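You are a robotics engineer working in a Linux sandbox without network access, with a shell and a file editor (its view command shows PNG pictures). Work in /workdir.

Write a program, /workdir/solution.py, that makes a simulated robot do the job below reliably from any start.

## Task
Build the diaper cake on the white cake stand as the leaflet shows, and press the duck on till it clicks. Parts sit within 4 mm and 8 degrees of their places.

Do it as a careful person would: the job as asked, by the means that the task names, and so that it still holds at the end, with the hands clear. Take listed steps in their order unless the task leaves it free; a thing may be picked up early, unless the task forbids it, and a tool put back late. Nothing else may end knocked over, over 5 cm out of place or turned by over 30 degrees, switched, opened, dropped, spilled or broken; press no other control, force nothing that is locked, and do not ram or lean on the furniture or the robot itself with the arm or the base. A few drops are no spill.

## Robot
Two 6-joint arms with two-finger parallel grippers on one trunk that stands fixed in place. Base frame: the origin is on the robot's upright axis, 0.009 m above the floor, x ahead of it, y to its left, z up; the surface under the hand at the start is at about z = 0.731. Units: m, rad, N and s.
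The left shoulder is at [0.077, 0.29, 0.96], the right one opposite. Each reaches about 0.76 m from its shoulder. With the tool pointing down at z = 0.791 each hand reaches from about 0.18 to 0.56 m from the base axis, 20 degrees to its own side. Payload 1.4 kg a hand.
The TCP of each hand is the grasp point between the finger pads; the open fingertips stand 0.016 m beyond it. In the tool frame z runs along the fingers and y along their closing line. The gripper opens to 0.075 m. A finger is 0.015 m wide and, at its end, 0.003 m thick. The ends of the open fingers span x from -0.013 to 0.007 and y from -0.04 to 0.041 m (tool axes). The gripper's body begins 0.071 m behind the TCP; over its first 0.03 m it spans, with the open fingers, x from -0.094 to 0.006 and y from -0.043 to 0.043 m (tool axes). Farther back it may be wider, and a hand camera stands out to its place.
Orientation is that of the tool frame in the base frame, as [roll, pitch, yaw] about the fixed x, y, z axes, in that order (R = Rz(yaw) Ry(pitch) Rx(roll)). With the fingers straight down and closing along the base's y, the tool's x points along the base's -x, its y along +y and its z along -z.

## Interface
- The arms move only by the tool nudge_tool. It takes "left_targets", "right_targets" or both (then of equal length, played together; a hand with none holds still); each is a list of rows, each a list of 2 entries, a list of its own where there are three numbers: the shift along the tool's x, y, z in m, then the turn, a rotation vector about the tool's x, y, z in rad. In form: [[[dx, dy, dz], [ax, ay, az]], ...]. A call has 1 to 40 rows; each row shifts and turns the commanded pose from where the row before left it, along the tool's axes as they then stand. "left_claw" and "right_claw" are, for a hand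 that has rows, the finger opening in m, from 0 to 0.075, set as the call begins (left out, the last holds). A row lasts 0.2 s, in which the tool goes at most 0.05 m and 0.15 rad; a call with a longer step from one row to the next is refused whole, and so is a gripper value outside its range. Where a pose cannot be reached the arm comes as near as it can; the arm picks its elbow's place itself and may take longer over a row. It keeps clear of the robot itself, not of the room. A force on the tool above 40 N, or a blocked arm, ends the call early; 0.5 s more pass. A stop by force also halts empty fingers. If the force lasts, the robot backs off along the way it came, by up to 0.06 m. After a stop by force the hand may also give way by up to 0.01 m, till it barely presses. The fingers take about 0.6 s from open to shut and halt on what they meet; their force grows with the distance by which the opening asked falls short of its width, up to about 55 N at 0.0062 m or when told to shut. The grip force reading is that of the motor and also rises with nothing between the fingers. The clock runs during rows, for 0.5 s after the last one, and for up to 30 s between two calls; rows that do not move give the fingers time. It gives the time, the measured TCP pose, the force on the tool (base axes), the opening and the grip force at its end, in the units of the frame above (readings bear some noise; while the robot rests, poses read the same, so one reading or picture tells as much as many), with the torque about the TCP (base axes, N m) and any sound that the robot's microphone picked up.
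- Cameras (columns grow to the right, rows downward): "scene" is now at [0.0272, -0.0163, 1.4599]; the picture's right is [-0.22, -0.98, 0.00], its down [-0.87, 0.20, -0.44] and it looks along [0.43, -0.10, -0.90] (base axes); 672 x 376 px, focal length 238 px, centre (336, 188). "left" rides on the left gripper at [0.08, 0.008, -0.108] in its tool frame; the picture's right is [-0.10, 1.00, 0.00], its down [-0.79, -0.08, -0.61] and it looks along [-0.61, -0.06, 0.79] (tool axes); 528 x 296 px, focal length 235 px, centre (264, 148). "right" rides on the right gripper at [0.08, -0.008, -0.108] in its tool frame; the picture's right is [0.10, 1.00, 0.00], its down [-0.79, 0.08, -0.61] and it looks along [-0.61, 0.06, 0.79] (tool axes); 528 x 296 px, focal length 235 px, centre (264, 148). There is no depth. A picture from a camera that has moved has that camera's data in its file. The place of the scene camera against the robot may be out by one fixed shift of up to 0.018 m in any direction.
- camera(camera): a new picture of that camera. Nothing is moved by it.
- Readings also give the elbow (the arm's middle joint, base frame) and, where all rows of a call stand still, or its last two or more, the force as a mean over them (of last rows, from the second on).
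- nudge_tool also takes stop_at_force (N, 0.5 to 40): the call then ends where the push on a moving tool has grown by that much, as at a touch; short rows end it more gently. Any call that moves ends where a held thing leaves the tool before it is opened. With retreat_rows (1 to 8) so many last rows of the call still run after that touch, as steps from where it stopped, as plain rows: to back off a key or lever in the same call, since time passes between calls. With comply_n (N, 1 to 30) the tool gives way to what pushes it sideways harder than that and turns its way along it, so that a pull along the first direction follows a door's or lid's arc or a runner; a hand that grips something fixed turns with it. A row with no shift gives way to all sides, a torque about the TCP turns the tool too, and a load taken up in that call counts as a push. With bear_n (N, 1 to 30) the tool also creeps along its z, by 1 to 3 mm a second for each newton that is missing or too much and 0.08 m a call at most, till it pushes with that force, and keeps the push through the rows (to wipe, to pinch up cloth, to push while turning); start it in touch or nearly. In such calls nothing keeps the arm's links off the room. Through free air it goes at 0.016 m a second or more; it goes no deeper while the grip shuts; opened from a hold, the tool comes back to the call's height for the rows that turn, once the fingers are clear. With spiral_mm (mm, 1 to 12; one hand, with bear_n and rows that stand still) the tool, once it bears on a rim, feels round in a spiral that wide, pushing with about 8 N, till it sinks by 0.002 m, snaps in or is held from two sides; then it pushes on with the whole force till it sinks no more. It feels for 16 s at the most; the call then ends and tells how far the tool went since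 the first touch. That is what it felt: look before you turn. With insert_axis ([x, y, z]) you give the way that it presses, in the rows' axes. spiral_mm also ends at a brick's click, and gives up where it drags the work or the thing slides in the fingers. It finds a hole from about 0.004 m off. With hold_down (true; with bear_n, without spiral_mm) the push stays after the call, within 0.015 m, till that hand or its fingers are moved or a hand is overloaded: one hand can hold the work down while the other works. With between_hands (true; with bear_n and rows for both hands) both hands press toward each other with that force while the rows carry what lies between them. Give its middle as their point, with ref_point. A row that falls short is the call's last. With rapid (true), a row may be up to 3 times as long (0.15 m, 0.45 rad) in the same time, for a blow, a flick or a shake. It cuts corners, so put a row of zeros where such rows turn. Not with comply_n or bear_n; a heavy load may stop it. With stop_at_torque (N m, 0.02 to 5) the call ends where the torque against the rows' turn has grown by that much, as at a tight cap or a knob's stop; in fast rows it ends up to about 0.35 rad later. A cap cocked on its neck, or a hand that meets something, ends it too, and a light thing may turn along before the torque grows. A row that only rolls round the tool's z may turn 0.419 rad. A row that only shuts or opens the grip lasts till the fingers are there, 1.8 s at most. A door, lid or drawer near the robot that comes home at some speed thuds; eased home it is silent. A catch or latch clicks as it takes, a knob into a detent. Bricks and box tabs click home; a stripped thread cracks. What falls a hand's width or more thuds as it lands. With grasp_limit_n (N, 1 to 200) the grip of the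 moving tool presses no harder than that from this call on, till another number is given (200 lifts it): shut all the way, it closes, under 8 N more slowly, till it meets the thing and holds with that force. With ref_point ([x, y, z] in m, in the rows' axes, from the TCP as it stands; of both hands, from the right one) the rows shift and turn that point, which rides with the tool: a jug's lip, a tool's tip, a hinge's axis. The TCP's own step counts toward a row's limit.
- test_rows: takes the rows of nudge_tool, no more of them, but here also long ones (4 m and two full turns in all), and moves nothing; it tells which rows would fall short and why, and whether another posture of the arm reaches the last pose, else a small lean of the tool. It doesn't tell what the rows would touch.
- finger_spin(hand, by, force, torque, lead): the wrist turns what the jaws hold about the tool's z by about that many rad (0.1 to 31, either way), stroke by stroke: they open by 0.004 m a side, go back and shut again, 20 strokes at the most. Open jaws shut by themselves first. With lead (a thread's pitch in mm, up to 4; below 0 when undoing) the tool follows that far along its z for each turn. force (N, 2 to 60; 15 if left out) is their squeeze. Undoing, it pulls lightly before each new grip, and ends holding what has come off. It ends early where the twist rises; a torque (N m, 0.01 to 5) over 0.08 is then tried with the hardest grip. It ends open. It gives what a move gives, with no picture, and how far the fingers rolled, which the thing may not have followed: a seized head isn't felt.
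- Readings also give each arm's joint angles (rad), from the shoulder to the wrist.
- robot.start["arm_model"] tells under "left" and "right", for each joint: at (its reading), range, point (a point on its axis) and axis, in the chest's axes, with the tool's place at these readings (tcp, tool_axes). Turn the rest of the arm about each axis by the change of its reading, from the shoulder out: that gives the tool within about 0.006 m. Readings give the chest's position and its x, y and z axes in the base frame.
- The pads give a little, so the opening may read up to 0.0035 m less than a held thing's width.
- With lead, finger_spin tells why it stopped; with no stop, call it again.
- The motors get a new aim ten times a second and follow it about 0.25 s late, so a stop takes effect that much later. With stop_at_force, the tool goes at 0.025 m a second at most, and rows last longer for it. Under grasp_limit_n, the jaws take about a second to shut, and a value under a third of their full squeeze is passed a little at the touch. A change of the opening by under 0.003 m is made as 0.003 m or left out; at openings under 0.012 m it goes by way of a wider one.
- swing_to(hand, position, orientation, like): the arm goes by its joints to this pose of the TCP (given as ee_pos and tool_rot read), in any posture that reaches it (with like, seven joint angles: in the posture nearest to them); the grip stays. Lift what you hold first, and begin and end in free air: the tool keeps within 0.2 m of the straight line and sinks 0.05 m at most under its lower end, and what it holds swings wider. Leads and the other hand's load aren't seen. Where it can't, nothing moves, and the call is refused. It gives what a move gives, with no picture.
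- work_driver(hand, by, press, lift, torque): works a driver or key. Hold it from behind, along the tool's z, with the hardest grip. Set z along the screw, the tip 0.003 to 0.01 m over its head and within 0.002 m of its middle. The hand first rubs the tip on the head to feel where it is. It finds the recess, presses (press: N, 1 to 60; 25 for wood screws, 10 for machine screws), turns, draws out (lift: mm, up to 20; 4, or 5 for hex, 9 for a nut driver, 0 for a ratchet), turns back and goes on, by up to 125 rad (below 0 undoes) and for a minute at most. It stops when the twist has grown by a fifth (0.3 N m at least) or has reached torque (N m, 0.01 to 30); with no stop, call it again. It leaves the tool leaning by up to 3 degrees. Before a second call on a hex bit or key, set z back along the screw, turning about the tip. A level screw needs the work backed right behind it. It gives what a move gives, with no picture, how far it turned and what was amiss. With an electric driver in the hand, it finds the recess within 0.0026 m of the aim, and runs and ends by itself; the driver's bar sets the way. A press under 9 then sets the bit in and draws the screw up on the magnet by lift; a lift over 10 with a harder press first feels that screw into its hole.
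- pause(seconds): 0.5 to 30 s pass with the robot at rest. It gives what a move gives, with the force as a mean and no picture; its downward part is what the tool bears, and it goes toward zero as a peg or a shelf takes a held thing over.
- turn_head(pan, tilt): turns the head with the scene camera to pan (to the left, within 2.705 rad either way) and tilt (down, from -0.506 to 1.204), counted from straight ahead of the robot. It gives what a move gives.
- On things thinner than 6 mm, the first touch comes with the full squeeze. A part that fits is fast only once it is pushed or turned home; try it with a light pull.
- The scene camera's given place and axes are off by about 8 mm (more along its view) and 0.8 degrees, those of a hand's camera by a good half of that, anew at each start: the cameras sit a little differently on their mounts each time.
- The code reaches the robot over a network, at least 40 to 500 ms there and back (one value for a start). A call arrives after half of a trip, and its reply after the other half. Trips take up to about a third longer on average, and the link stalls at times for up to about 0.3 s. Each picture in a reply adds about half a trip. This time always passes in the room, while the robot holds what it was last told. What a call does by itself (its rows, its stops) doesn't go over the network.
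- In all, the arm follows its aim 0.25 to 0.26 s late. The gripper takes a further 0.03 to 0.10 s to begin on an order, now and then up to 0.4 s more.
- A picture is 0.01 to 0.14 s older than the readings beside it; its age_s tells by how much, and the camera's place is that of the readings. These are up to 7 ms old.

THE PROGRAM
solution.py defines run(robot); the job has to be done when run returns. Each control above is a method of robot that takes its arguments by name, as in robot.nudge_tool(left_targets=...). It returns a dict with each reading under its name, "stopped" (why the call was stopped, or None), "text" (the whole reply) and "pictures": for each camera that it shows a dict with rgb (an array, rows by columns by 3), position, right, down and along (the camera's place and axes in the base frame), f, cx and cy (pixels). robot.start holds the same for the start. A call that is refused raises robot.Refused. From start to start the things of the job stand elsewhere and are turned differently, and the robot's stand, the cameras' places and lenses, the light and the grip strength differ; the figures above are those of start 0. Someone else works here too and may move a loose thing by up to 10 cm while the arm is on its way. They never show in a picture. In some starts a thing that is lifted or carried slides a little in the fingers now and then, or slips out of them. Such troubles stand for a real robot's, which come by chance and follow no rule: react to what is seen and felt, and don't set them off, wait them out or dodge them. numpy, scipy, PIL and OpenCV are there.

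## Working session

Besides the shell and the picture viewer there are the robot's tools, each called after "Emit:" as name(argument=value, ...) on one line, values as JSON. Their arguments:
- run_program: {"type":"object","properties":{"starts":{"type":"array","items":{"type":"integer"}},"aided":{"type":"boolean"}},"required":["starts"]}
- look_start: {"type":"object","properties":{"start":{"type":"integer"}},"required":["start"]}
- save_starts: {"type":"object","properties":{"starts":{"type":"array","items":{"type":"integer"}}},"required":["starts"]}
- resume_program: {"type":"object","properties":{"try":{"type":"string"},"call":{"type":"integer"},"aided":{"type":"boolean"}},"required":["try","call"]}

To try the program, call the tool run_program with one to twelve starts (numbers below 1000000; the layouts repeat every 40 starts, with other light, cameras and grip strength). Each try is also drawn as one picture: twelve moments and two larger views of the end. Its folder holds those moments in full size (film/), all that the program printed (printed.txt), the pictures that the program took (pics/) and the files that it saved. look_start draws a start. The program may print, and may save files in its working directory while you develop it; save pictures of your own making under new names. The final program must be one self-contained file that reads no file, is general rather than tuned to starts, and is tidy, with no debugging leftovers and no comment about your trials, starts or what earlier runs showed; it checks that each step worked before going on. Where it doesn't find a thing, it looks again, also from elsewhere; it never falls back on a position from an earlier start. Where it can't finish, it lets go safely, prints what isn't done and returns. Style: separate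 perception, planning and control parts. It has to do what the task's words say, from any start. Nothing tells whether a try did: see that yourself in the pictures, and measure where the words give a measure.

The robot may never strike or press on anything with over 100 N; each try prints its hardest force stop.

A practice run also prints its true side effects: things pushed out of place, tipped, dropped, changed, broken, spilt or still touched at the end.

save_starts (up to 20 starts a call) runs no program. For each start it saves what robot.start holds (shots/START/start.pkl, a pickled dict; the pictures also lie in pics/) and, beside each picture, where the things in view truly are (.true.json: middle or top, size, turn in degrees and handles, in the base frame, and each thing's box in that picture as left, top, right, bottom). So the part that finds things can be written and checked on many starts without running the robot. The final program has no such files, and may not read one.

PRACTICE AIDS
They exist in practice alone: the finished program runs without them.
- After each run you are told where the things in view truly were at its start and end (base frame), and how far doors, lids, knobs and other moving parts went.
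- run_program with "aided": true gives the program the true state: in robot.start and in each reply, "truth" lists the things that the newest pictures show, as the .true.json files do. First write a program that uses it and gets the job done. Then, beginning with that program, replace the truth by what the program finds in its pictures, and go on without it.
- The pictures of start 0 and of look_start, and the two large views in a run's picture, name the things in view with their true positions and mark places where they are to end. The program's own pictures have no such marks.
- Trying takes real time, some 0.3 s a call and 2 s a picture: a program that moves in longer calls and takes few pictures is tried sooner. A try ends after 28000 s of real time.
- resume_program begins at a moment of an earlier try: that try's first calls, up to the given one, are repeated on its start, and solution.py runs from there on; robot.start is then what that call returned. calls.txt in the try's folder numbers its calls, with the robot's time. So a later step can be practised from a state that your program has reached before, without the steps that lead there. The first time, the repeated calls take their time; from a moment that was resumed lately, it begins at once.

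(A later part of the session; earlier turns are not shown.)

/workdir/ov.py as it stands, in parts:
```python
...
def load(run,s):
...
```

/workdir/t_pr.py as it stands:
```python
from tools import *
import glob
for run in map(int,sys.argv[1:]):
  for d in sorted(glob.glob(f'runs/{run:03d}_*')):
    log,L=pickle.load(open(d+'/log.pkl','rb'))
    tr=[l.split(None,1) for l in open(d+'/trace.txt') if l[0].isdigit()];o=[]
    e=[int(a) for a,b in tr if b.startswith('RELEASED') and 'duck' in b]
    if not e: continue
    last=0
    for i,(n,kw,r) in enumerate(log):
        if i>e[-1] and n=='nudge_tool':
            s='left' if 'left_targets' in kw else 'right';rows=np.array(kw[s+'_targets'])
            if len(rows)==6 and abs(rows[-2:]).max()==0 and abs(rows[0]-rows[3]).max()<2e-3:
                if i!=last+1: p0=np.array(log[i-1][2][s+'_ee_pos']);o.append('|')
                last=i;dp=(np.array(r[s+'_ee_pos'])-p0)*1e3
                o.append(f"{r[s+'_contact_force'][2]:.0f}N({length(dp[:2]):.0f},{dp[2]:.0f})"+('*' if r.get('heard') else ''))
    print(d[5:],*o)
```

```bash
cd /workdir && cat > t_j.py <<'E'
import pickle,sys,numpy as np
np.set_printoptions(precision=3,suppress=True,linewidth=200)
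log,_=pickle.load(open(f'runs/{int(sys.argv[1]):03d}_start{sys.argv[2]}/log.pkl','rb'))
for i in range(int(sys.argv[3]),int(sys.argv[4])+1):
    n,kw,o=log[i-1]
    if n!='nudge_tool': continue
    h='left' if 'left_targets' in kw else 'right'
    print(i,h[0],(np.array(o[h+'_ee_pos'])*1e3).round(1),np.array(o[h+'_joint angles']).round(2),'F',o[h+'_contact_force'],o[h+'_finger_gap'],[k[:60] for k in o if 'joints allow' in k or 'short' in k], (o['stopped'] or '')[:50])
E
python t_j.py 24 54 432 436; python t_j.py 24 54 700 725; python t_j.py 24 61 754 769; python ov.py 24 54 3 1.3 431 712 713 732 733 753
```

```text
432 l [701.6  70.4 826.7] [0.26 1.24 0.   0.76 0.38 1.48 1.52] F [4.3, -2.1, -0.4] 0.0 ["left joints allow a turn about the tool's z of"] 
433 l [700.1  70.4 829.2] [0.26 1.24 0.   0.75 0.4  1.48 1.53] F [5.1, -1.4, -0.1] 0.0 ["left joints allow a turn about the tool's z of"] 
434 l [703.5  73.4 807.2] [0.26 1.26 0.   0.81 0.3  1.5  1.53] F [0.6, -0.8, 1.0] 0.0 ["left joints allow a turn about the tool's z of"] 
435 l [628.9 100.2 795.1] [ 0.24  0.95  0.    1.49 -0.06  1.48  1.52] F [4.6, -0.9, 0.0] 0.0 ["left joints allow a turn about the tool's z of"] 
436 l [634.2  98.8 833.8] [0.24 0.89 0.   1.4  0.11 1.48 1.52] F [-0.3, 0.5, -3.3] 0.0 ["left joints allow a turn about the tool's z of"] 
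700 r [480.8 152.6 957.9] [ 0.92  0.78  0.    1.83 -1.21  1.92 -0.01] F [-1.6, -1.9, 1.4] 0.052 ["right joints allow a turn about the tool's z of"] 
701 r [480.5 152.8 948.1] [ 0.92  0.81  0.    1.83 -1.22  1.92 -0.01] F [-1.0, -1.0, 1.1] 0.052 ["right joints allow a turn about the tool's z of"] 
702 r [480.7 152.7 948.1] [ 0.92  0.82  0.    1.83 -1.25  1.92 -0.01] F [-2.0, -1.4, 2.4] 0.052 ["right joints allow a turn about the tool's z of"] 
703 r [480.5 152.9 947.8] [ 0.92  0.82  0.    1.83 -1.26  1.92 -0.01] F [-2.7, -2.5, 1.5] 0.052 ["right joints allow a turn about the tool's z of"] 
704 r [480.8 152.7 947.6] [ 0.92  0.83  0.    1.83 -1.27  1.92 -0.01] F [-1.7, -1.0, 1.9] 0.052 ["right joints allow a turn about the tool's z of"] 
705 r [480.7 153.  947.6] [ 0.92  0.83  0.    1.83 -1.27  1.92 -0.01] F [-2.6, -4.2, 2.1] 0.052 ["right joints allow a turn about the tool's z of"] 
706 r [479.9 154.9 947.8] [ 0.92  0.85  0.    1.83 -1.31  1.92 -0.01] F [-2.3, -4.1, 1.8] 0.052 ["right joints allow a turn about the tool's z of"] 
707 r [480.  155.7 949.2] [ 0.92  0.84  0.    1.82 -1.3   1.92 -0.02] F [0.4, 0.5, -3.0] 0.052 ["right joints allow a turn about the tool's z of"] 
708 r [480.9 155.4 944.9] [ 0.92  0.85  0.    1.82 -1.3   1.92 -0.  ] F [-0.3, -0.5, -3.3] 0.052 ["right joints allow a turn about the tool's z of"] 
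709 r [480.7 155.5 945.1] [ 0.92  0.85  0.    1.82 -1.29  1.92 -0.02] F [3.2, 2.9, -5.9] 0.052 ["right joints allow a turn about the tool's z of"] 
710 r [480.4 155.9 945.1] [ 0.92  0.85  0.    1.82 -1.29  1.92 -0.  ] F [1.2, 1.3, -3.0] 0.052 ["right joints allow a turn about the tool's z of"] 
711 r [481.6 154.4 963.6] [ 0.92  0.78  0.    1.82 -1.22  1.92 -0.02] F [0.1, 2.4, -4.4] 0.052 ["right joints allow a turn about the tool's z of"] 
714 r [488.1 157.4 952.9] [ 0.87  0.94  0.    1.78 -1.48  1.79  0.07] F [-3.3, -3.2, 4.6] 0.052 ["right joints allow a turn about the tool's z of"] 
715 r [488.4 158.7 953. ] [ 0.87  0.94  0.    1.78 -1.49  1.78  0.07] F [-3.9, -3.4, 5.9] 0.052 ["right joints allow a turn about the tool's z of"] 
716 r [489.6 157.2 952.4] [ 0.87  0.94  0.    1.78 -1.48  1.79  0.07] F [-3.4, -2.6, 5.5] 0.052 ["right joints allow a turn about the tool's z of"] 
717 r [490.3 158.4 953.3] [ 0.87  0.95  0.    1.77 -1.48  1.78  0.07] F [-4.4, -4.1, 5.9] 0.052 ["right joints allow a turn about the tool's z of"] 
718 r [490.4 158.5 953.5] [ 0.87  0.95  0.    1.77 -1.48  1.78  0.07] F [-3.3, -3.4, 6.0] 0.052 ["right joints allow a turn about the tool's z of"] 
719 r [490.  158.  953.9] [ 0.87  0.94  0.    1.77 -1.48  1.79  0.06] F [-1.1, -1.4, 5.3] 0.052 ["right joints allow a turn about the tool's z of"] 
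720 r [488.8 157.6 950.9] [ 0.87  0.94  0.    1.78 -1.48  1.78  0.07] F [-1.3, -1.2, 8.5] 0.052 ["right joints allow a turn about the tool's z of"] 
721 r [490.2 157.4 950.6] [ 0.87  0.95  0.    1.78 -1.48  1.78  0.07] F [-3.2, -2.7, 10.5] 0.052 ["right joints allow a turn about the tool's z of"] 
722 r [490.2 157.9 950.2] [ 0.87  0.95  0.    1.78 -1.48  1.79  0.07] F [-3.5, -3.7, 11.1] 0.052 ["right joints allow a turn about the tool's z of"] 
723 r [490.6 159.4 949.7] [ 0.87  0.96  0.    1.76 -1.48  1.78  0.07] F [-4.9, -4.7, 16.5] 0.052 ["right joints allow a turn about the tool's z of"] 
724 r [492.7 162.9 950.1] [ 0.87  0.97  0.    1.74 -1.48  1.78  0.06] F [-3.1, -3.1, 12.8] 0.052 ["right joints allow a turn about the tool's z of"] 
725 r [492.8 162.5 950.2] [ 0.87  0.97  0.    1.74 -1.48  1.78  0.06] F [-0.3, 0.9, 12.1] 0.052 ["right joints allow a turn about the tool's z of"] 
754 l [579.6 -90.1 999. ] [ 0.61  0.68  0.    1.59 -0.67  1.45  0.03] F [0.0, 0.4, 0.5] 0.0 ["left joints allow a turn about the tool's z of"] 
755 l [579.7 -89.7 988.1] [ 0.61  0.7   0.    1.6  -0.69  1.45  0.03] F [3.6, -3.0, 0.4] 0.0 ["left joints allow a turn about the tool's z of"] 
756 l [579.2 -89.9 980.8] [ 0.61  0.71  0.    1.61 -0.71  1.45  0.03] F [0.4, 0.5, 1.9] 0.0 ["left joints allow a turn about the tool's z of"] 
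757 l [579.6 -89.8 975.4] [ 0.61  0.72  0.    1.62 -0.73  1.45  0.03] F [0.6, -0.1, 1.2] 0.0 ["left joints allow a turn about the tool's z of"] 
758 l [579.7 -90.4 972.3] [ 0.61  0.74  0.    1.62 -0.75  1.45  0.03] F [0.2, 0.4, 2.5] 0.0 ["left joints allow a turn about the tool's z of"] 
759 l [579.9 -90.8 970. ] [ 0.61  0.74  0.    1.63 -0.76  1.44  0.02] F [0.0, 0.3, 5.9] 0.0 ["left joints allow a turn about the tool's z of"] 
760 l [579.3 -91.1 968.4] [ 0.61  0.74  0.    1.63 -0.77  1.44  0.02] F [-2.0, 2.0, 8.5] 0.0 ["left joints allow a turn about the tool's z of"] 
761 l [578.7 -91.6 965.8] [ 0.61  0.75  0.    1.63 -0.77  1.44  0.02] F [-1.1, 1.6, 10.9] 0.0 ["left joints allow a turn about the tool's z of"] 
762 l [578.4 -91.5 964.6] [ 0.61  0.75  0.    1.63 -0.77  1.44  0.01] F [-1.6, 1.2, 13.7] 0.0 ["left joints allow a turn about the tool's z of"] 
763 l [576.7 -91.5 960.3] [ 0.61  0.75  0.    1.64 -0.78  1.44  0.01] F [-0.1, -0.4, 16.3] 0.0 ["left joints allow a turn about the tool's z of"] 
764 l [577.8 -89.4 975.4] [ 0.61  0.74  0.    1.66 -0.87  1.44  0.02] F [-6.3, 4.3, 2.2] 0.0 ["left joints allow a turn about the tool's z of"] stopped in row 6 (left hand): the arm was blocked 
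765 l [581.  -95.7 970. ] [ 0.61  0.75  0.    1.59 -0.73  1.44  0.01] F [-2.6, 2.0, 3.2] 0.0 ["left joints allow a turn about the tool's z of"] 
766 l [ 588.  -100.1  986. ] [ 0.61  0.74  0.    1.47 -0.51  1.44  0.01] F [-3.5, 1.6, -2.0] 0.0 ["left joints allow a turn about the tool's z of"] 
767 r [ 172.1 -510.  1056.8] [-1.07 -0.42  0.    1.9   1.12  1.58 -0.01] F [1.9, -1.6, 2.5] 0.0751 ["right joints allow a turn about the tool's z of"] 
768 l [ 192.5  506.  1091.5] [-0.92 -0.35  0.    1.71  1.23  1.71  0.05] F [1.9, 1.0, 2.3] 0.0 ["left joints allow a turn about the tool's z of"] 
```

View /workdir/v/a.png

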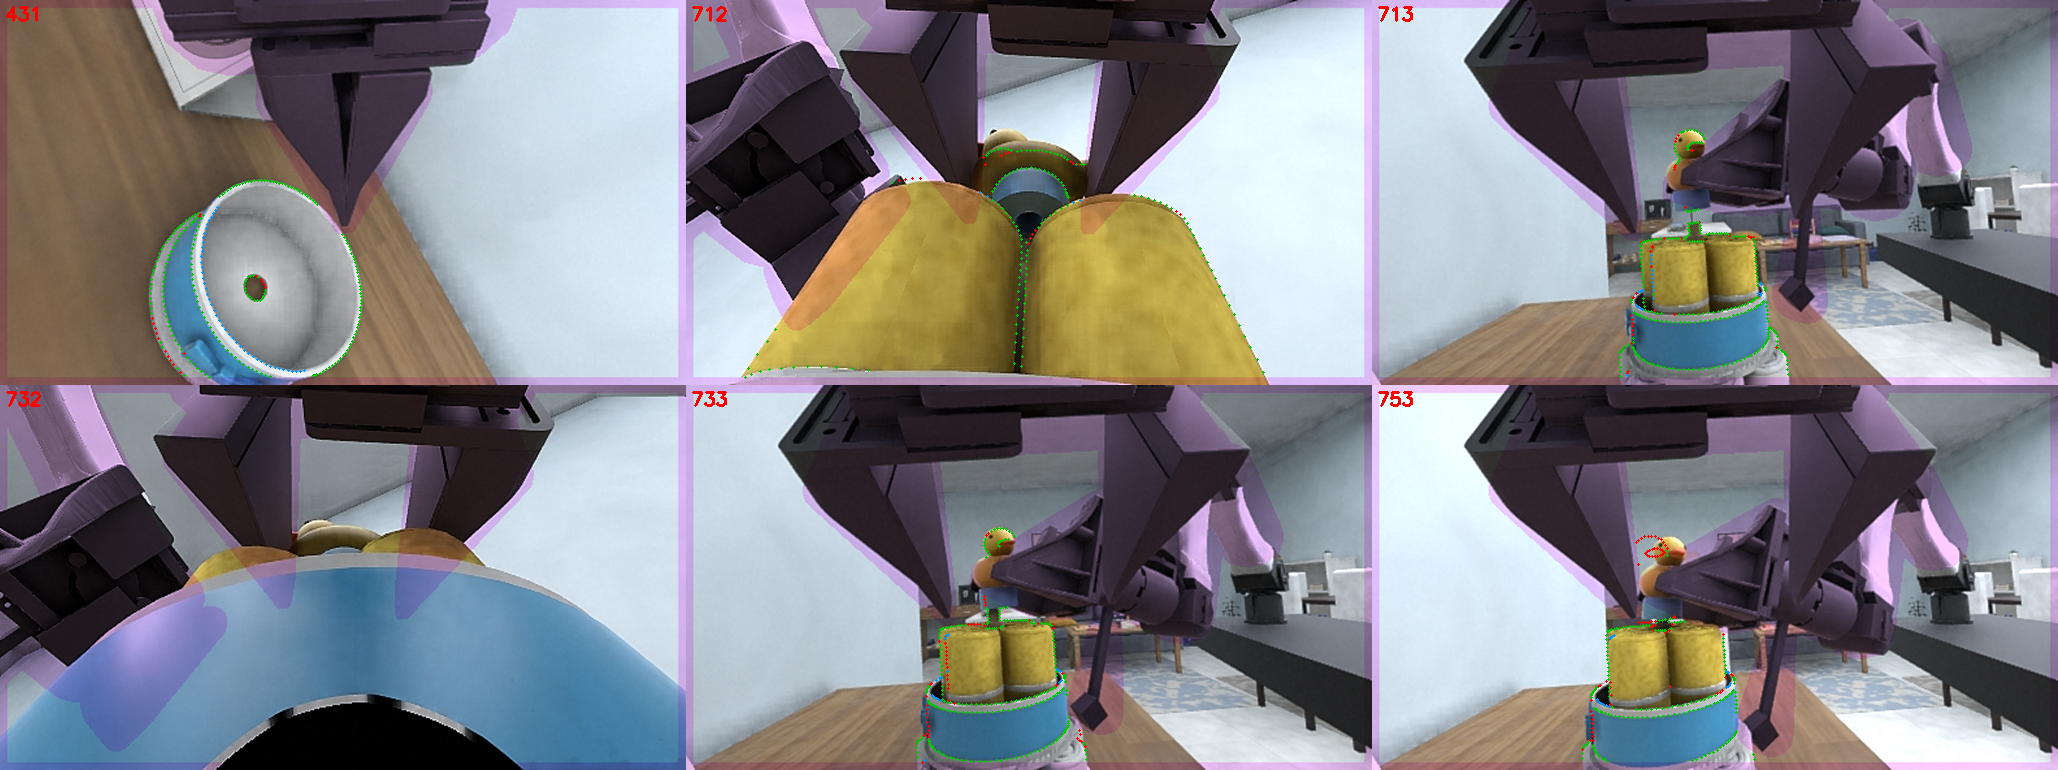

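```bash
cd /workdir && python - <<'E'
import pickle,glob,numpy as np
log,_=pickle.load(open('runs/024_start61/log.pkl','rb'))
print(log[763][2]['text'][:700]);print(log[763][2].get('heard'),[ (i+1,o['time']) for i,(n,k,o) in enumerate(log)][760:])
print(np.array(log[763][1]['left_targets']).round(4).tolist())
for d in sorted(glob.glob('runs/0[12]*')):
    try: L=pickle.load(open(d+'/log.pkl','rb'))[0]
    except: continue
    if not isinstance(L,list): continue
    s=[(i+1,o['stopped'][17:90]) for i,(n,k,o) in enumerate(L) if o.get('stopped') and 'left the tool' not in o['stopped']]
    if s: print(d,s[:3])
E
python t_pr.py 24 | cut -c1-220; python t_j.py 24 61 768 769
```

```text
time: 1386.8
left_ee_pos: [0.5778, -0.0894, 0.9754]
left_tool_rot: [-0.424, 1.538, -1.162]
left_contact_force: [-6.3, 4.3, 2.2]
left_mean force: [-3.31, 2.59, 19.38]
left_moment: [0.04, 0.08, 0.01]
left_finger_gap: 0.0
left_grip_force: 34.9
left_joint angles: [0.611, 0.745, 0.0, 1.663, -0.867, 1.443, 0.017]
left_elbow: [0.2232, 0.1859, 1.1539]
right_ee_pos: [0.5022, -0.1914, 0.9965]
right_tool_rot: [-3.096, 0.936, -2.044]
right_contact_force: [-0.6, 0.6, 0.1]
right_mean force: [-3.25, -0.3, -0.81]
right_moment: [0.02, 0.01, -0.04]
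right_finger_gap: 0.0751
right_grip_force: 0.1
right_joint angles: [0.042, 0.276, 0.0, 1.63, 0.602, 0.826, -0.778]
right_elbow: [0.1521, -0.296, 1.214]
left joints
024_start40 | 6N(0,-1) 7N(1,-2) 12N(2,-4)*
024_start44 | 6N(1,-2) 8N(1,-3) 11N(1,-5) 13N(1,-7) 16N(1,-9)*
024_start46 | 6N(0,-2) 9N(0,-3) 11N(1,-5) 13N(1,-7)*
024_start48 | 5N(1,-2) 8N(1,-4) 11N(1,-7) 14N(1,-9)*
024_start50 | 6N(1,-3) 9N(0,-4) 10N(1,-7)*
024_start54 | 7N(1,-3) 9N(1,-4) 11N(2,-7)*
024_start57 | 7N(1,-2) 8N(1,-4)*
024_start61 | 6N(0,-2) 8N(1,-4) 11N(2,-7) 14N(2,-8) 16N(3,-12) 2N(2,3)*
024_start62 | 5N(1,-2) 8N(2,-4) 10N(2,-7)*
024_start65 | 6N(2,-4) 9N(2,-6) 10N(2,-10)*
024_start70 | 5N(1,-2) 8N(2,-4) 11N(1,-7) 13N(2,-9) 15N(3,-14)*
768 l [ 192.5  506.  1091.5] [-0.92 -0.35  0.    1.71  1.23  1.71  0.05] F [1.9, 1.0, 2.3] 0.0 ["left joints allow a turn about the tool's z of"] Traceback (most recent call last):
  File "<stdin>", line 3, in <module>
KeyError: 'time'
```

View /workdir/runs/024_start61/film.png

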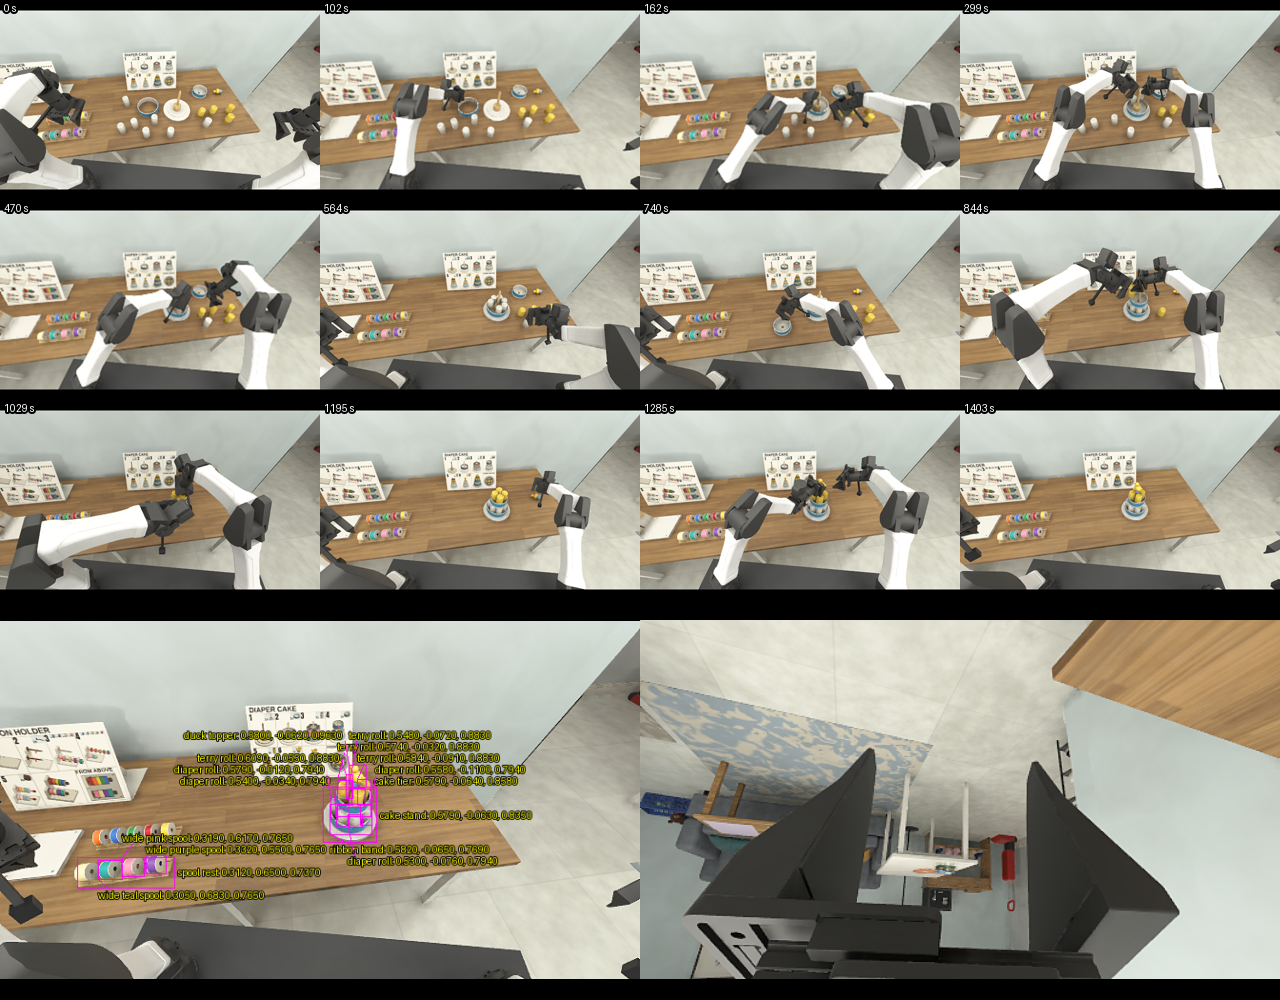

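```bash
cd /workdir && wc -l src/*.py && cat src/p4_control.py
```

```text
   260 src/p0_model.py
   570 src/p1_see.py
   360 src/p2_world.py
   475 src/p3_plan.py
   182 src/p4_control.py
   470 src/p5_job.py
  2317 total


# ======================================================================================
# Control: friction makes each joint trail its aim, so the aim leads by what was last needed.
# ======================================================================================

class Arm:
    PLAY = np.array([.004, .012, .011, .008, .007, .006])
    STIFFNESS = np.array([80, 80, 80, 11, 10, 10])  # N m per rad
    ROW_SHIFT, ROW_TURN, MOST_ROWS = 0.048, 0.145, 32

    def __init__(self, world, side):
        self.world, self.side, self.model = world, side, world.arms[side]
        self.aim, self.wanted = self.model.joints.copy(), self.model.joints.copy()
        self.way = np.ones(6, int)  # the way that each joint was last driven
        self.moved = np.zeros(6, bool)  # the joints that the last move drove
        self.lead = np.array([0 * self.PLAY, self.PLAY, -self.PLAY])  # by way, then by joint
        self.reply = world.robot.start

    @staticmethod
    def steps(path):
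        tools = link_frames(np.asarray(path))[:, 6]
        moves = inverse(tools[:-1]) @ tools[1:]
        return np.stack([moves[:, :3, 3], rotation_vector(moves)], 1)

    def row_counts(self, path):
        return (length(self.steps(path)) / [self.ROW_SHIFT, self.ROW_TURN]).max(1)

    def send(self, aims, claw=None, rest=0, **options):
        """Drives the aim through these joint angles. Tells whether the call ran to its end."""
        path = [self.aim]
        for aim in aims:
            count = int(1.1 * self.row_counts([path[-1], aim])[0]) + 1
            path += list(np.linspace(path[-1], aim, count + 1)[1:])
        path += [path[-1]] * rest
        if claw is not None:
            options[self.side + '_claw'] = float(np.clip(claw, 0, WIDE_OPEN))
        for first in range(0, len(path) - 1, self.MOST_ROWS):
            stretch = path[first:first + self.MOST_ROWS + 1]
            options[self.side + '_targets'] = self.steps(stretch).round(7).tolist()
            self.reply = self.world.robot.nudge_tool(**options)
            self.world.read(self.reply)
            self.aim = stretch[-1]
            if self.reply['stopped'] or any('out of reach' in key for key in self.reply):
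                self.wanted = self.model.joints.copy()
                self.aim = self.wanted + (0 if self.reply['stopped'] else self.lead[self.way, range(6)])
                return False
        return True

    def drive(self, path, free=True, **options):
        """Takes the joints through these angles, one row each. In free air it learns the leads."""
        aims, turning_point = [], self.model.joints
        moved = np.zeros(6, bool)
        for joints in path:
            going = abs(joints - turning_point) > .003
            self.way = np.where(going, np.sign(joints - turning_point), self.way).astype(int)
            turning_point, moved = np.where(going, joints, turning_point), moved | going
            aims.append(np.where(moved, joints + self.lead[self.way, range(6)], self.aim))
        self.wanted, self.moved = np.array(path[-1]), moved
        done = self.send(np.clip(aims, JOINT_LOW - .005, JOINT_HIGH + .005), **options)
        self.model.slack = self.way.astype(float)
        if done and free:
            self.learn()
        return done

    def learn(self):
        teachable = self.moved & (self.aim > JOINT_LOW) & (self.aim < JOINT_HIGH)
        self.lead[self.way, range(6)] += .6 * teachable * np.clip(self.wanted - self.model.joints, -.02, .02)
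        self.lead = self.lead.clip(-.045, .045)

    def follow(self, corners, pace=1.0, **options):
        """Goes along straight lines in joint space, easing in and out."""
        corners = np.vstack([self.model.joints, corners])
        dense = np.vstack([corners[:1]] + [np.linspace(a, b, 9)[1:] for a, b in zip(corners, corners[1:])])
        covered_rows = np.r_[0, np.cumsum(self.row_counts(dense) + 1e-9)]
        count = int(covered_rows[-1] / (.8 * pace)) + 3
        speeds = np.minimum(np.minimum(np.arange(count), np.arange(count)[::-1]) + .7, 2.5)
        marks = np.cumsum(speeds) / speeds.sum() * covered_rows[-1]
        return self.drive(np.transpose([np.interp(marks, covered_rows, column) for column in dense.T]), **options)

    @property
    def load(self):
        return next((part for part in self.world.parts if part.holder is self.model), None)

    def check(self, done):
        why = self.reply['stopped'] or 'out of reach'
        for part in self.world.parts:
            if part.holder and ('left the tool' in why or part.holder.gap < GRIPS[part.kind].held[0]):
                part.lose()
                raise Slipped(f'the {part.kind.name} has slipped out of the fingers')
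        if not done:
            raise self.setback(f'the {self.side} arm did not get there: {why}')

    def setback(self, why):
        """A failure, whose posture later plans will avoid."""
        self.model.setbacks.append(self.model.joints)
        return Failed(why)

    def travel(self, goal, **options):
        """Goes to these joint angles, clear of everything. Tells whether there was a way."""
        path = Space(self.world, self.model, with_other_arm=True, with_load=True).path(goal)
        if path is not None:
            self.check(self.follow(path, .7 if self.load else 1, **options))
        return path is not None

    def park(self):
        goal = park_joints(self.side)
        if abs(goal - self.model.joints).max() > .1 and not self.travel(goal):
            raise Failed(f'the {self.side} arm finds no way back')

    def glide(self, tool, step=0.007, start=None, **options):
        """Moves the tool along a straight line to this pose."""
        start = self.model.tool if start is None else start
        move = np.r_[tool[:3, 3] - start[:3, 3], rotation_vector(tool @ inverse(start))]
        count = int(max(length(move[:3]), .12 * length(move[3:])) / step) + 1
        tools = np.array([displaced(start, share * move) for share in np.linspace(0, 1, count + 1)[1:]])
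        self.check(self.drive(self.model.solve(tools, self.way_between(start, tool)), **options))

    def way_between(self, start, end):
        change = self.model.solve(end) - self.model.solve(start)
        return np.where(abs(change) > .003, np.sign(change), self.way)

    def miss(self, tool, point=(0, 0, 0)):
        """How far a point that rides with the tool is from where this tool pose would have it."""
        return ((self.model.tool - tool) @ np.r_[point, 1])[:3]

    def settle(self, tool, tolerance, point=(0, 0, 0), upright_weight=0.5, tries=8):
        """Runs up to the pose, each joint the way it turns for going down, till the tool is there."""
        way = self.way_between(tool, shift(z=-.03) @ tool)
        joints = self.model.solve(tool, way)
        for attempt in range(tries):
            near = length(self.miss(tool, point) * [1, 1, upright_weight]) < tolerance * (1 + .1 * attempt)
            if near and (self.way == way)[1:4].all():
                break
            self.check(self.drive([joints - back * way * self.PLAY for back in (1, 1, .6, .25, 0)]))

    def lower(self, tool, depth):
        """Goes straight down from this pose in ever shorter stages, until something holds the tool up.
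        Tells how far above the end it has stayed."""
        lead = self.lead.copy()
        for left in (.085, .06, .036, .018, .008, .003, 0):
            if left < depth - .004 or not left:
                goal = shift(z=left - depth) @ tool
                self.glide(goal, min(.005, .0015 + left / 8), free=False)
                for _ in range(2):
                    if self.miss(goal)[Z] > (.005 if left else .0025):
                        self.learn()
                        self.glide(goal, .002, free=False)
                if self.miss(goal)[Z] > .005:
                    break
                if left:
                    self.learn()
        short = self.miss(shift(z=-depth) @ tool)[Z]
        if short > .003:
            self.lead = lead
        return short

    def feel_round(self):
        """Circles ever wider with a light push down. Tells whether the tool has sunk."""
        start = self.model.tool
        for radius in (.0012, .002, .0028, .0036, .0045):
            spiral = circle(radius * np.minimum(np.arange(1, 15) / 3, 1), -.007, np.arange(14) * 30 * DEG)
            self.check(self.drive(self.model.solve(shift(*np.vstack([spiral, [0, 0, -.007]]).T) @ start), free=False))
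            if self.miss(start)[Z] < -.0035:
                return True
        return False

    def push_down(self, point, forces):
        """Presses a point of the tool straight down, harder and harder, and eases off again: each
        joint is wound up like a spring by its share of the load. It ends at the duck's click."""
        frames, relaxed = self.model.frames(self.model.joints), self.aim
        axes = frames[range(6), :3, JOINT_AXES]
        wind_up = -np.cross(axes, carry(frames[6], point[None]) - frames[:6, :3, 3])[:, Z] / self.STIFFNESS
        for force in forces:
            before = self.model.tool
            done = self.send(np.linspace(self.aim, relaxed + force * wind_up, 5)[1:], rest=2)
            if self.world.clicked or not done or length(self.miss(before, point)) > .008:
                break
        self.check(self.send(np.linspace(self.aim, relaxed, 9)[1:], rest=1))

    def grip(self, opening, force=200):
        self.check(self.send([], claw=opening, rest=1, grasp_limit_n=force))
```

```bash
cd /workdir && sed -n 1,330p src/p5_job.py
```

```text
# ======================================================================================
# The job
# ======================================================================================

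IN_HAND = np.array([.0008, .0005, .0008, .015, .015, .015])  # how a part shifts as the fingers shut
DUCK_TWIST = 2 * DEG  # the duck also turns a little then
MOST_SETBACKS = 14


class Builder:
    def __init__(self, robot):
        self.world = World(robot)
        self.arms = {side: Arm(self.world, side) for side in SIDES}
        self.seats, self.finished = None, []

    def other(self, arm):
        return next(other for other in self.arms.values() if other is not arm)

    # ---- Getting to know the scene ----

    def measure_hands(self):
        """Finds each hand camera's mount from pictures of the fingers, shut and open."""
        for side, arm in self.arms.items():
            arm.follow([[arm.model.joints[0], .1, 1.6, 1.3, 0, 0]], claw=0, rest=3)
            shots = [(self.world.picture(side), arm.model.gap)]
            arm.send([], claw=WIDE_OPEN, rest=4)
            arm.model.mount = fit_mount(arm.model.mount, shots + [(self.world.picture(side), arm.model.gap)])
            arm.follow([park_joints(side)])

    def calibrate(self, arm):
        """Finds the arm's errors from two looks at the table."""
        swing, sign = heading(self.world.stand.middle - arm.model.shoulder[:3, 3]), SIDES[arm.side]
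        for joints in ([swing + sign * .25, .1, 1.55, 1.45, 0, 0], [swing + sign * .7, .3, 1.4, 1.45, 0, sign * 1.1]):
            arm.check(arm.follow([joints], rest=1))
            self.world.look(arm.side)
        arm.park()

    def view_from(self, arm, target, **wishes):
        """Brings the arm's camera to look at the target. Tells whether that could be done."""
        return any(arm.travel(joints, claw=WIDE_OPEN, rest=1)
                   for joints in itertools.islice(viewpoints(self.world, arm.model, target, **wishes), 4))

    def park(self):
        for arm in sorted(self.arms.values(), key=lambda arm: -arm.model.tool[Z, 3]):
            try:
                arm.park()
            except Failed:
                self.other(arm).park()
                arm.glide(shift(z=.04) @ arm.model.tool, free=False)
                arm.park()

    def take_stock(self):
        """Clears and empties the hands, and finds everything on the table anew."""
        world = self.world
        if world.room:
            self.park()
        hunches = world.survey()
        for arm in self.arms.values():
            if arm.load:
                self.set_aside(arm, arm.load)
                arm.park()
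            if not arm.model.calibrated and world.stand in world.parts:
                self.calibrate(arm)
        for kind, (x, y) in hunches + [(None, spot) for spot in grid([.58, .33], [-.48, -.16, .16, .48])]:
            if any(kind in (None, part.kind) for part in world.missing):
                arm = self.arms['left' if y > 0 else 'right']
                self.other(arm).park()
                if self.view_from(arm, (x, y, 0), height=75 * DEG, distance=.32):
                    world.search(world.look(arm.side))
        if world.stand in world.missing:
            raise Failed('the cake stand is not to be seen')

    def look_at(self, part, side, height):
        """A close view of the part from about this compass direction and elevation, or None."""
        eye = part.middle + circle(.15, 0, side)
        arm = min(self.arms.values(), key=lambda arm: length(eye - arm.model.shoulder[:3, 3]))
        self.other(arm).park()
        if self.view_from(arm, part.middle + circle(.4 * part.kind.radius, 0, side), side=side, height=height, distance=.21):
            return self.confirm(arm.side, part)
        return None

    def find_bow(self, ring):
        """Looks down on a ring from several sides until its bow stands out. A bow that is not
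        seen at all is taken to be on the far side."""
        world, evidence = self.world, np.zeros(len(BOW_TURNS))
        bows = heading(ring.pose[:3, X]) + BOW + BOW_TURNS
        near = heading(-ring.middle)
        belief = -(wrap(BOW_TURNS) / (2 * DEG)).clip(-7, 7) ** 2 if ring.oriented else -3 * np.cos(bows - near)
        for blind, aside in np.array([(60, 10), (-60, 70), (0, -15), (130, -70), (-130, 30), (180, 90)]) * DEG:
            side, bow = near + blind, bows[(evidence + belief).argmax()]
            if ring.oriented or evidence.max() > 12:
                side = bow + np.copysign(1, wrap(near - bow)) * aside
            view = self.look_at(ring, side, 45 * DEG)
            if view:
                evidence += bow_evidence(view, (ring.kind, ring.pose), world.shapes())
            rivals = abs(wrap(BOW_TURNS - BOW_TURNS[evidence.argmax()])) > 4.5 * DEG
            if evidence.max() > max(60, evidence[rivals].max() + 20):
                break
        best = (np.maximum(evidence, 0) + belief).argmax()
        ring.anchor = ring.anchor @ turn(Z, BOW_TURNS[best])
        ring.oriented |= evidence[best] > 25

    def confirm(self, camera, part):
        """Looks, and makes sure that this part and all others in sight are still where they were."""
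        view = self.world.look(camera, part)
        gone = self.world.gone(view)
        edges, share = view.support[part]
        if camera != 'scene' and edges > 40 and share < .3:
            gone.append(part)
        for each in gone:
            each.lose()
        if gone:
            raise Failed(f'the {gone[0].kind.name} is no longer where it was')
        return view

    def choose_seats(self):
        world, stand = self.world, self.world.stand
        for kind in (BAND, DUCK):
            if not world.of(kind):
                raise Failed(f'the {kind.name} is not to be seen')
        self.inspect(world.of(BAND)[0])
        stand.anchor = shift(*stand.anchor[:3, 3])
        self.seats = cake_seats(stand, choose_phase(world))

    # ---- Moving one part ----

    def pick(self, arm, part, grasp):
        """Grips and lifts the part. Tells whether it is seen to be firmly held."""
        world, grip, opening = self.world, GRIPS[part.kind], opening_for(part)
        self.other(arm).park()
        if not arm.travel(arm.model.solve(pre_grasp(part.pose @ grasp)), claw=opening if part.seat else WIDE_OPEN, rest=1):
            arm.model.setbacks.append(arm.model.solve(part.pose @ grasp))
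            raise Failed(f'there is no way to the {part.kind.name}')
        part.loosen(part.doubt / 10)
        for camera in ('scene', arm.side):
            self.confirm(camera, part)
        tool = arm.model.nearest(part.pose @ grasp, (0, 0, .007))
        arm.glide(shift(z=.028) @ tool, claw=opening)
        arm.settle(shift(z=.028) @ tool, .15 * (opening - grip.width))
        if arm.lower(shift(z=.028) @ tool, .028) > .007:
            raise arm.setback(f'the fingers did not get round the {part.kind.name}')
        if not part.seat:
            arm.settle(tool, .0015, upright_weight=1)
        arm.grip(0, grip.force)
        if not grip.held[0] < arm.model.gap < grip.held[1]:
            arm.grip(opening)
            raise arm.setback(f'the {part.kind.name} is not between the fingers')
        local, seat = inverse(arm.model.tool) @ part.pose, part.seat
        centred = arm.model.tool @ shift(y=-(local @ grasp)[Y, 3]) @ local @ turn(Z, DUCK_TWIST * (part.kind is DUCK))
        part.put(centred, all_ways(.002, .08) if part.kind is DUCK else IN_HAND, arm.model)
        if part.kind in RINGS:  # it swings round till its wall lies flat on the pads
            part.loosen(all_ways(0, .06))
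        part.seat, part.lost_at, part.inspected = None, None, False
        arm.glide(shift(z=max(.03, seat.approach[Z] if seat else 0)) @ arm.model.tool, free=False)
        edges, share = world.look(arm.side, part).support[part]
        return (edges < 30 or share > .55) and arm.miss(part.pose @ grasp)[Z] < .007

    def release_costs(self, arm, part, seat):
        """The turns about its axis that make no difference to the held part, and what setting it
        down costs by way of release and by turn."""
        spins = turn(Z, TURNS if part.kind in ROLLS else np.zeros(1))
        return spins, np.min([seat.rate(Space(self.world, arm.model, brush=brush), spins @ inverse(part.local), -.002) + extra
                              for brush, extra in ((0, 0), (BRUSH, HOPELESS))], 0)

    def transfer(self, arm, part, grasp, seat):
        """Takes the part to the seat, or puts it back at once if it does not lie well in the hand."""
        origin = part.seat or Seat(part.kind, part.pose)
        firm = self.pick(arm, part, grasp)
        if origin.stand or firm and np.isfinite(self.release_costs(arm, part, seat)[1]).any():
            return self.place(arm, part, seat)
        arm.lower(arm.model.tool, (arm.model.tool - origin.pose @ grasp)[Z, 3])
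        part.put(origin.pose, on_table(.004, .05))
        self.release(arm, part, origin, [arm.side])
        raise arm.setback(f'the {part.kind.name} did not lie well in the hand')

    def place(self, arm, part, seat):
        world, (spins, costs) = self.world, self.release_costs(arm, part, seat)
        if not np.isfinite(costs).any():
            raise arm.setback(f'the {part.kind.name} cannot be set down as it is held')
        release, spin = np.unravel_index(costs.argmin(), costs.shape)
        part.lost_at = seat.home if seat.stand else None

        def tool_at(*offset, roomier=0):
            pose = shift(*offset) @ seat.pose @ RELEASES[max(release, min(release + roomier, 3))][0] @ spins[spin]
            return arm.model.nearest(pose @ inverse(part.local), part.local[:3, 3])

        if not arm.travel(arm.model.solve(tool_at(*seat.approach)), rest=1):
            arm.model.setbacks.append(arm.model.solve(tool_at(0, 0, 0)))
            raise Failed(f'there is no way to the place of the {part.kind.name}')
        cameras = [arm.side]
        if seat.stand:
            helper = self.other(arm)
            if part.kind is DUCK:
                wishes = dict(target=seat.pose[:3, 3] + [0, 0, .008], height=12 * DEG, distance=.2)
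            else:
                wishes = dict(target=seat.pose[:3, 3] + [0, 0, min(seat.hover, .055) + .025], height=48 * DEG)
            helps = self.view_from(helper, work=[tool_at(*seat.approach), tool_at(0, 0, 0)], **wishes)
            cameras.append(helper.side if helps else 'scene')
            world.loosen_cake(.001)
            self.confirm('scene', world.stand)
        self.watch(part, cameras)
        try:
            if seat.stand:
                arm.settle(tool_at(*seat.approach), .002, part.local[:3, 3])
            self.insert(arm, part, seat, tool_at, cameras)
        except Slipped:
            part.put(seat.pose)
        except Failed:
            if not world.clicked:
                for offset in ((0, 0, seat.hover), seat.approach):
                    arm.glide(tool_at(*offset), free=False)
                raise
        self.release(arm, part, seat, cameras)

    def watch(self, part, cameras):
        part.loosen(IN_HAND / 2)
        for camera in cameras:
            self.world.look(camera, part)

    def insert(self, arm, part, seat, tool_at, cameras):
        """Lowers the held part into its seat, and begins again if it catches or arrives askew.
        A roll that has caught leans further outward the next time."""
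        pegged, catches = part.kind in PEGGED, 0
        for attempt in range(4):
            tool_at = functools.partial(tool_at, roomier=catches * (part.kind in ROLLS))
            arm.glide(tool_at(0, 0, seat.hover), .012, rest=1)
            if seat.stand:
                self.watch(part, cameras)
            arm.settle(tool_at(0, 0, seat.hover), seat.precision, part.local[:3, 3])
            short = arm.lower(tool_at(0, 0, seat.hover), seat.hover)
            if not seat.stand:
                return
            if short > .003 and pegged and not self.world.clicked and arm.feel_round():
                height = part.pose[Z, 3] - seat.pose[Z, 3] + .004
                short = arm.lower(tool_at(0, 0, height), height)
            self.world.loosen_cake(.001 if short < .004 else .003, .0005)
            high = .006 + .002 * attempt if part.kind in ROLLS else .004
            catches += short > .004
            if short < high or self.world.clicked:
                self.watch(part, cameras)
                off = arm.miss(tool_at(0, 0, 0), part.local[:3, 3])
                centred = pegged or length(off[:2]) < seat.precision + .001 * (1 + attempt)
                if off[Z] < high and centred or self.world.clicked:
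                    return
        raise arm.setback(f'the {part.kind.name} does not go down into its place')

    def release(self, arm, part, seat, cameras):
        """Opens the fingers as far as there is room, draws back and sees how the part has come to rest."""
        world, grip = self.world, GRIPS[part.kind]
        space = Space(world, arm.model, without=[part])
        way_up = arm.model.solve(shift(z=np.array([0, .015, .03])) @ arm.model.tool)
        spare = np.arange(.003, .0121, .001)
        room = np.array([space.clearance(way_up, grip.width + 2 * each).min() for each in spare])
        level = turn(Z, heading((part.pose @ inverse(seat.pose))[:3, X])) @ seat.pose
        part.seat = seat.home if seat.stand else None
        level[:3, 3] = np.r_[(seat if part.seat and part.kind in PEGGED else part).pose[:2, 3], seat.pose[Z, 3]]
        part.put(level)
        part.loosen(part.doubt / 5 + on_table(.001))
        part.placings += bool(seat.stand)
        arm.grip(grip.width + 2 * spare[np.argmax(np.minimum(spare, 2 * room + .002))])
        arm.glide(shift(z=.025) @ arm.model.tool, .004)
        arm.glide(pre_grasp(shift(z=-.025) @ arm.model.tool), rest=1)
        world.loosen_cake(.0005, .0005)
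        edges, shares = np.transpose([world.look(camera, part).support[part] for camera in cameras])
        if edges.sum() > 30 and (shares * (edges >= 10)).max() < .35:
            part.lose()
            raise Failed(f'the {part.kind.name} has not stayed as it was let go')

    def set_aside(self, arm, part):
        """Sets a held part down on a free spot of the table."""
        space, spots = Space(self.world, arm.model), Transfers(self.world, part).free_spots()
        if not spots:
            raise Failed(f'there is no room for the {part.kind.name} on the table')
        rests = turn(Z, TURNS) @ resting(part)
        costs = np.array([Seat(part.kind, shift(*spot)).rate(space, rests @ inverse(part.local), -.002)[0] for spot in spots])
        spot, way = np.unravel_index(costs.argmin(), costs.shape)
        self.place(arm, part, Seat(part.kind, shift(*spots[spot]) @ rests[way]))

    def draw_nearer(self, part):
        """Rakes a part that is too far to grasp toward the robot. Tells whether there was a way."""
        cost, side, tool, stroke = plan_rake(self.world, part)
        arm, middle = self.arms[side], part.middle
        self.other(arm).park()
        if not np.isfinite(cost) or not arm.travel(arm.model.solve(shift(z=.04) @ tool), claw=0, rest=1):
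            return False
        self.confirm(side, part)
        tool = shift(*part.middle - middle) @ tool
        arm.settle(shift(z=.04) @ tool, .002)
        low = shift(z=0 if part.kind in RINGS else -.018) @ tool
        arm.glide(low, .004, free=False)
        arm.glide(shift(*stroke) @ low, .003, start=low, free=False)
        arm.glide(shift(*-stroke / 8 + [0, 0, .05]) @ arm.model.tool, free=False)
        part.put(shift(*stroke / 2) @ part.pose)
        arm.park()
        part.lose()
        self.take_stock()
        return True

    def move(self, parts, seats):
        """Makes the first move of the best way of bringing one of the parts to one of the seats.
        Tells whether there was a way."""
        for directly, brush in ((len(parts) > 1, 0), (False, 0), (False, BRUSH)):
            plans = [(*Transfers(self.world, part, brush=brush).plan(seats, directly), part) for part in parts]
            cost, side, grasp, target, part = min(plans, key=lambda plan: plan[0])
            if np.isfinite(cost):
                self.transfer(self.arms[side], part, grasp, target)
                return True
        return False

    # ---- The leaflet's steps ----

    def turn_round(self, ring):
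        """Brings a ring whose bow is hidden nearer, and turns it. Tells whether there was a way."""
        spots = sorted(Transfers(self.world, ring).free_spots(), key=lambda spot: length(spot - [.33, 0]))
        turns = turn(Z, heading(ring.pose[:3, X]) + np.array([90, 135, -135, -90]) * DEG)
        return bool(spots) and self.move([ring], [Seat(ring.kind, shift(*spot) @ each) for spot in spots[:3] for each in turns])

    def make_room(self, pose, others):
        """Takes the nearest roll among these parts away from the pose. Tells whether there was a way."""
        for part in sorted(others, key=lambda part: length(part.middle - pose[:3, 3])):
            if part.kind in ROLLS and ROLL_RADIUS < length((part.pose - pose)[:2, 3]) < .2:
                spots = [spot for spot in Transfers(self.world, part).free_spots() if length(spot - pose[:2, 3]) > .2]
                if spots and self.move([part], [Seat(part.kind, shift(*spot)) for spot in spots]):
                    return True
        return False

    def correct(self, seated):
        """Sets a part anew that does not sit well, if need be after taking its neighbours out.
```

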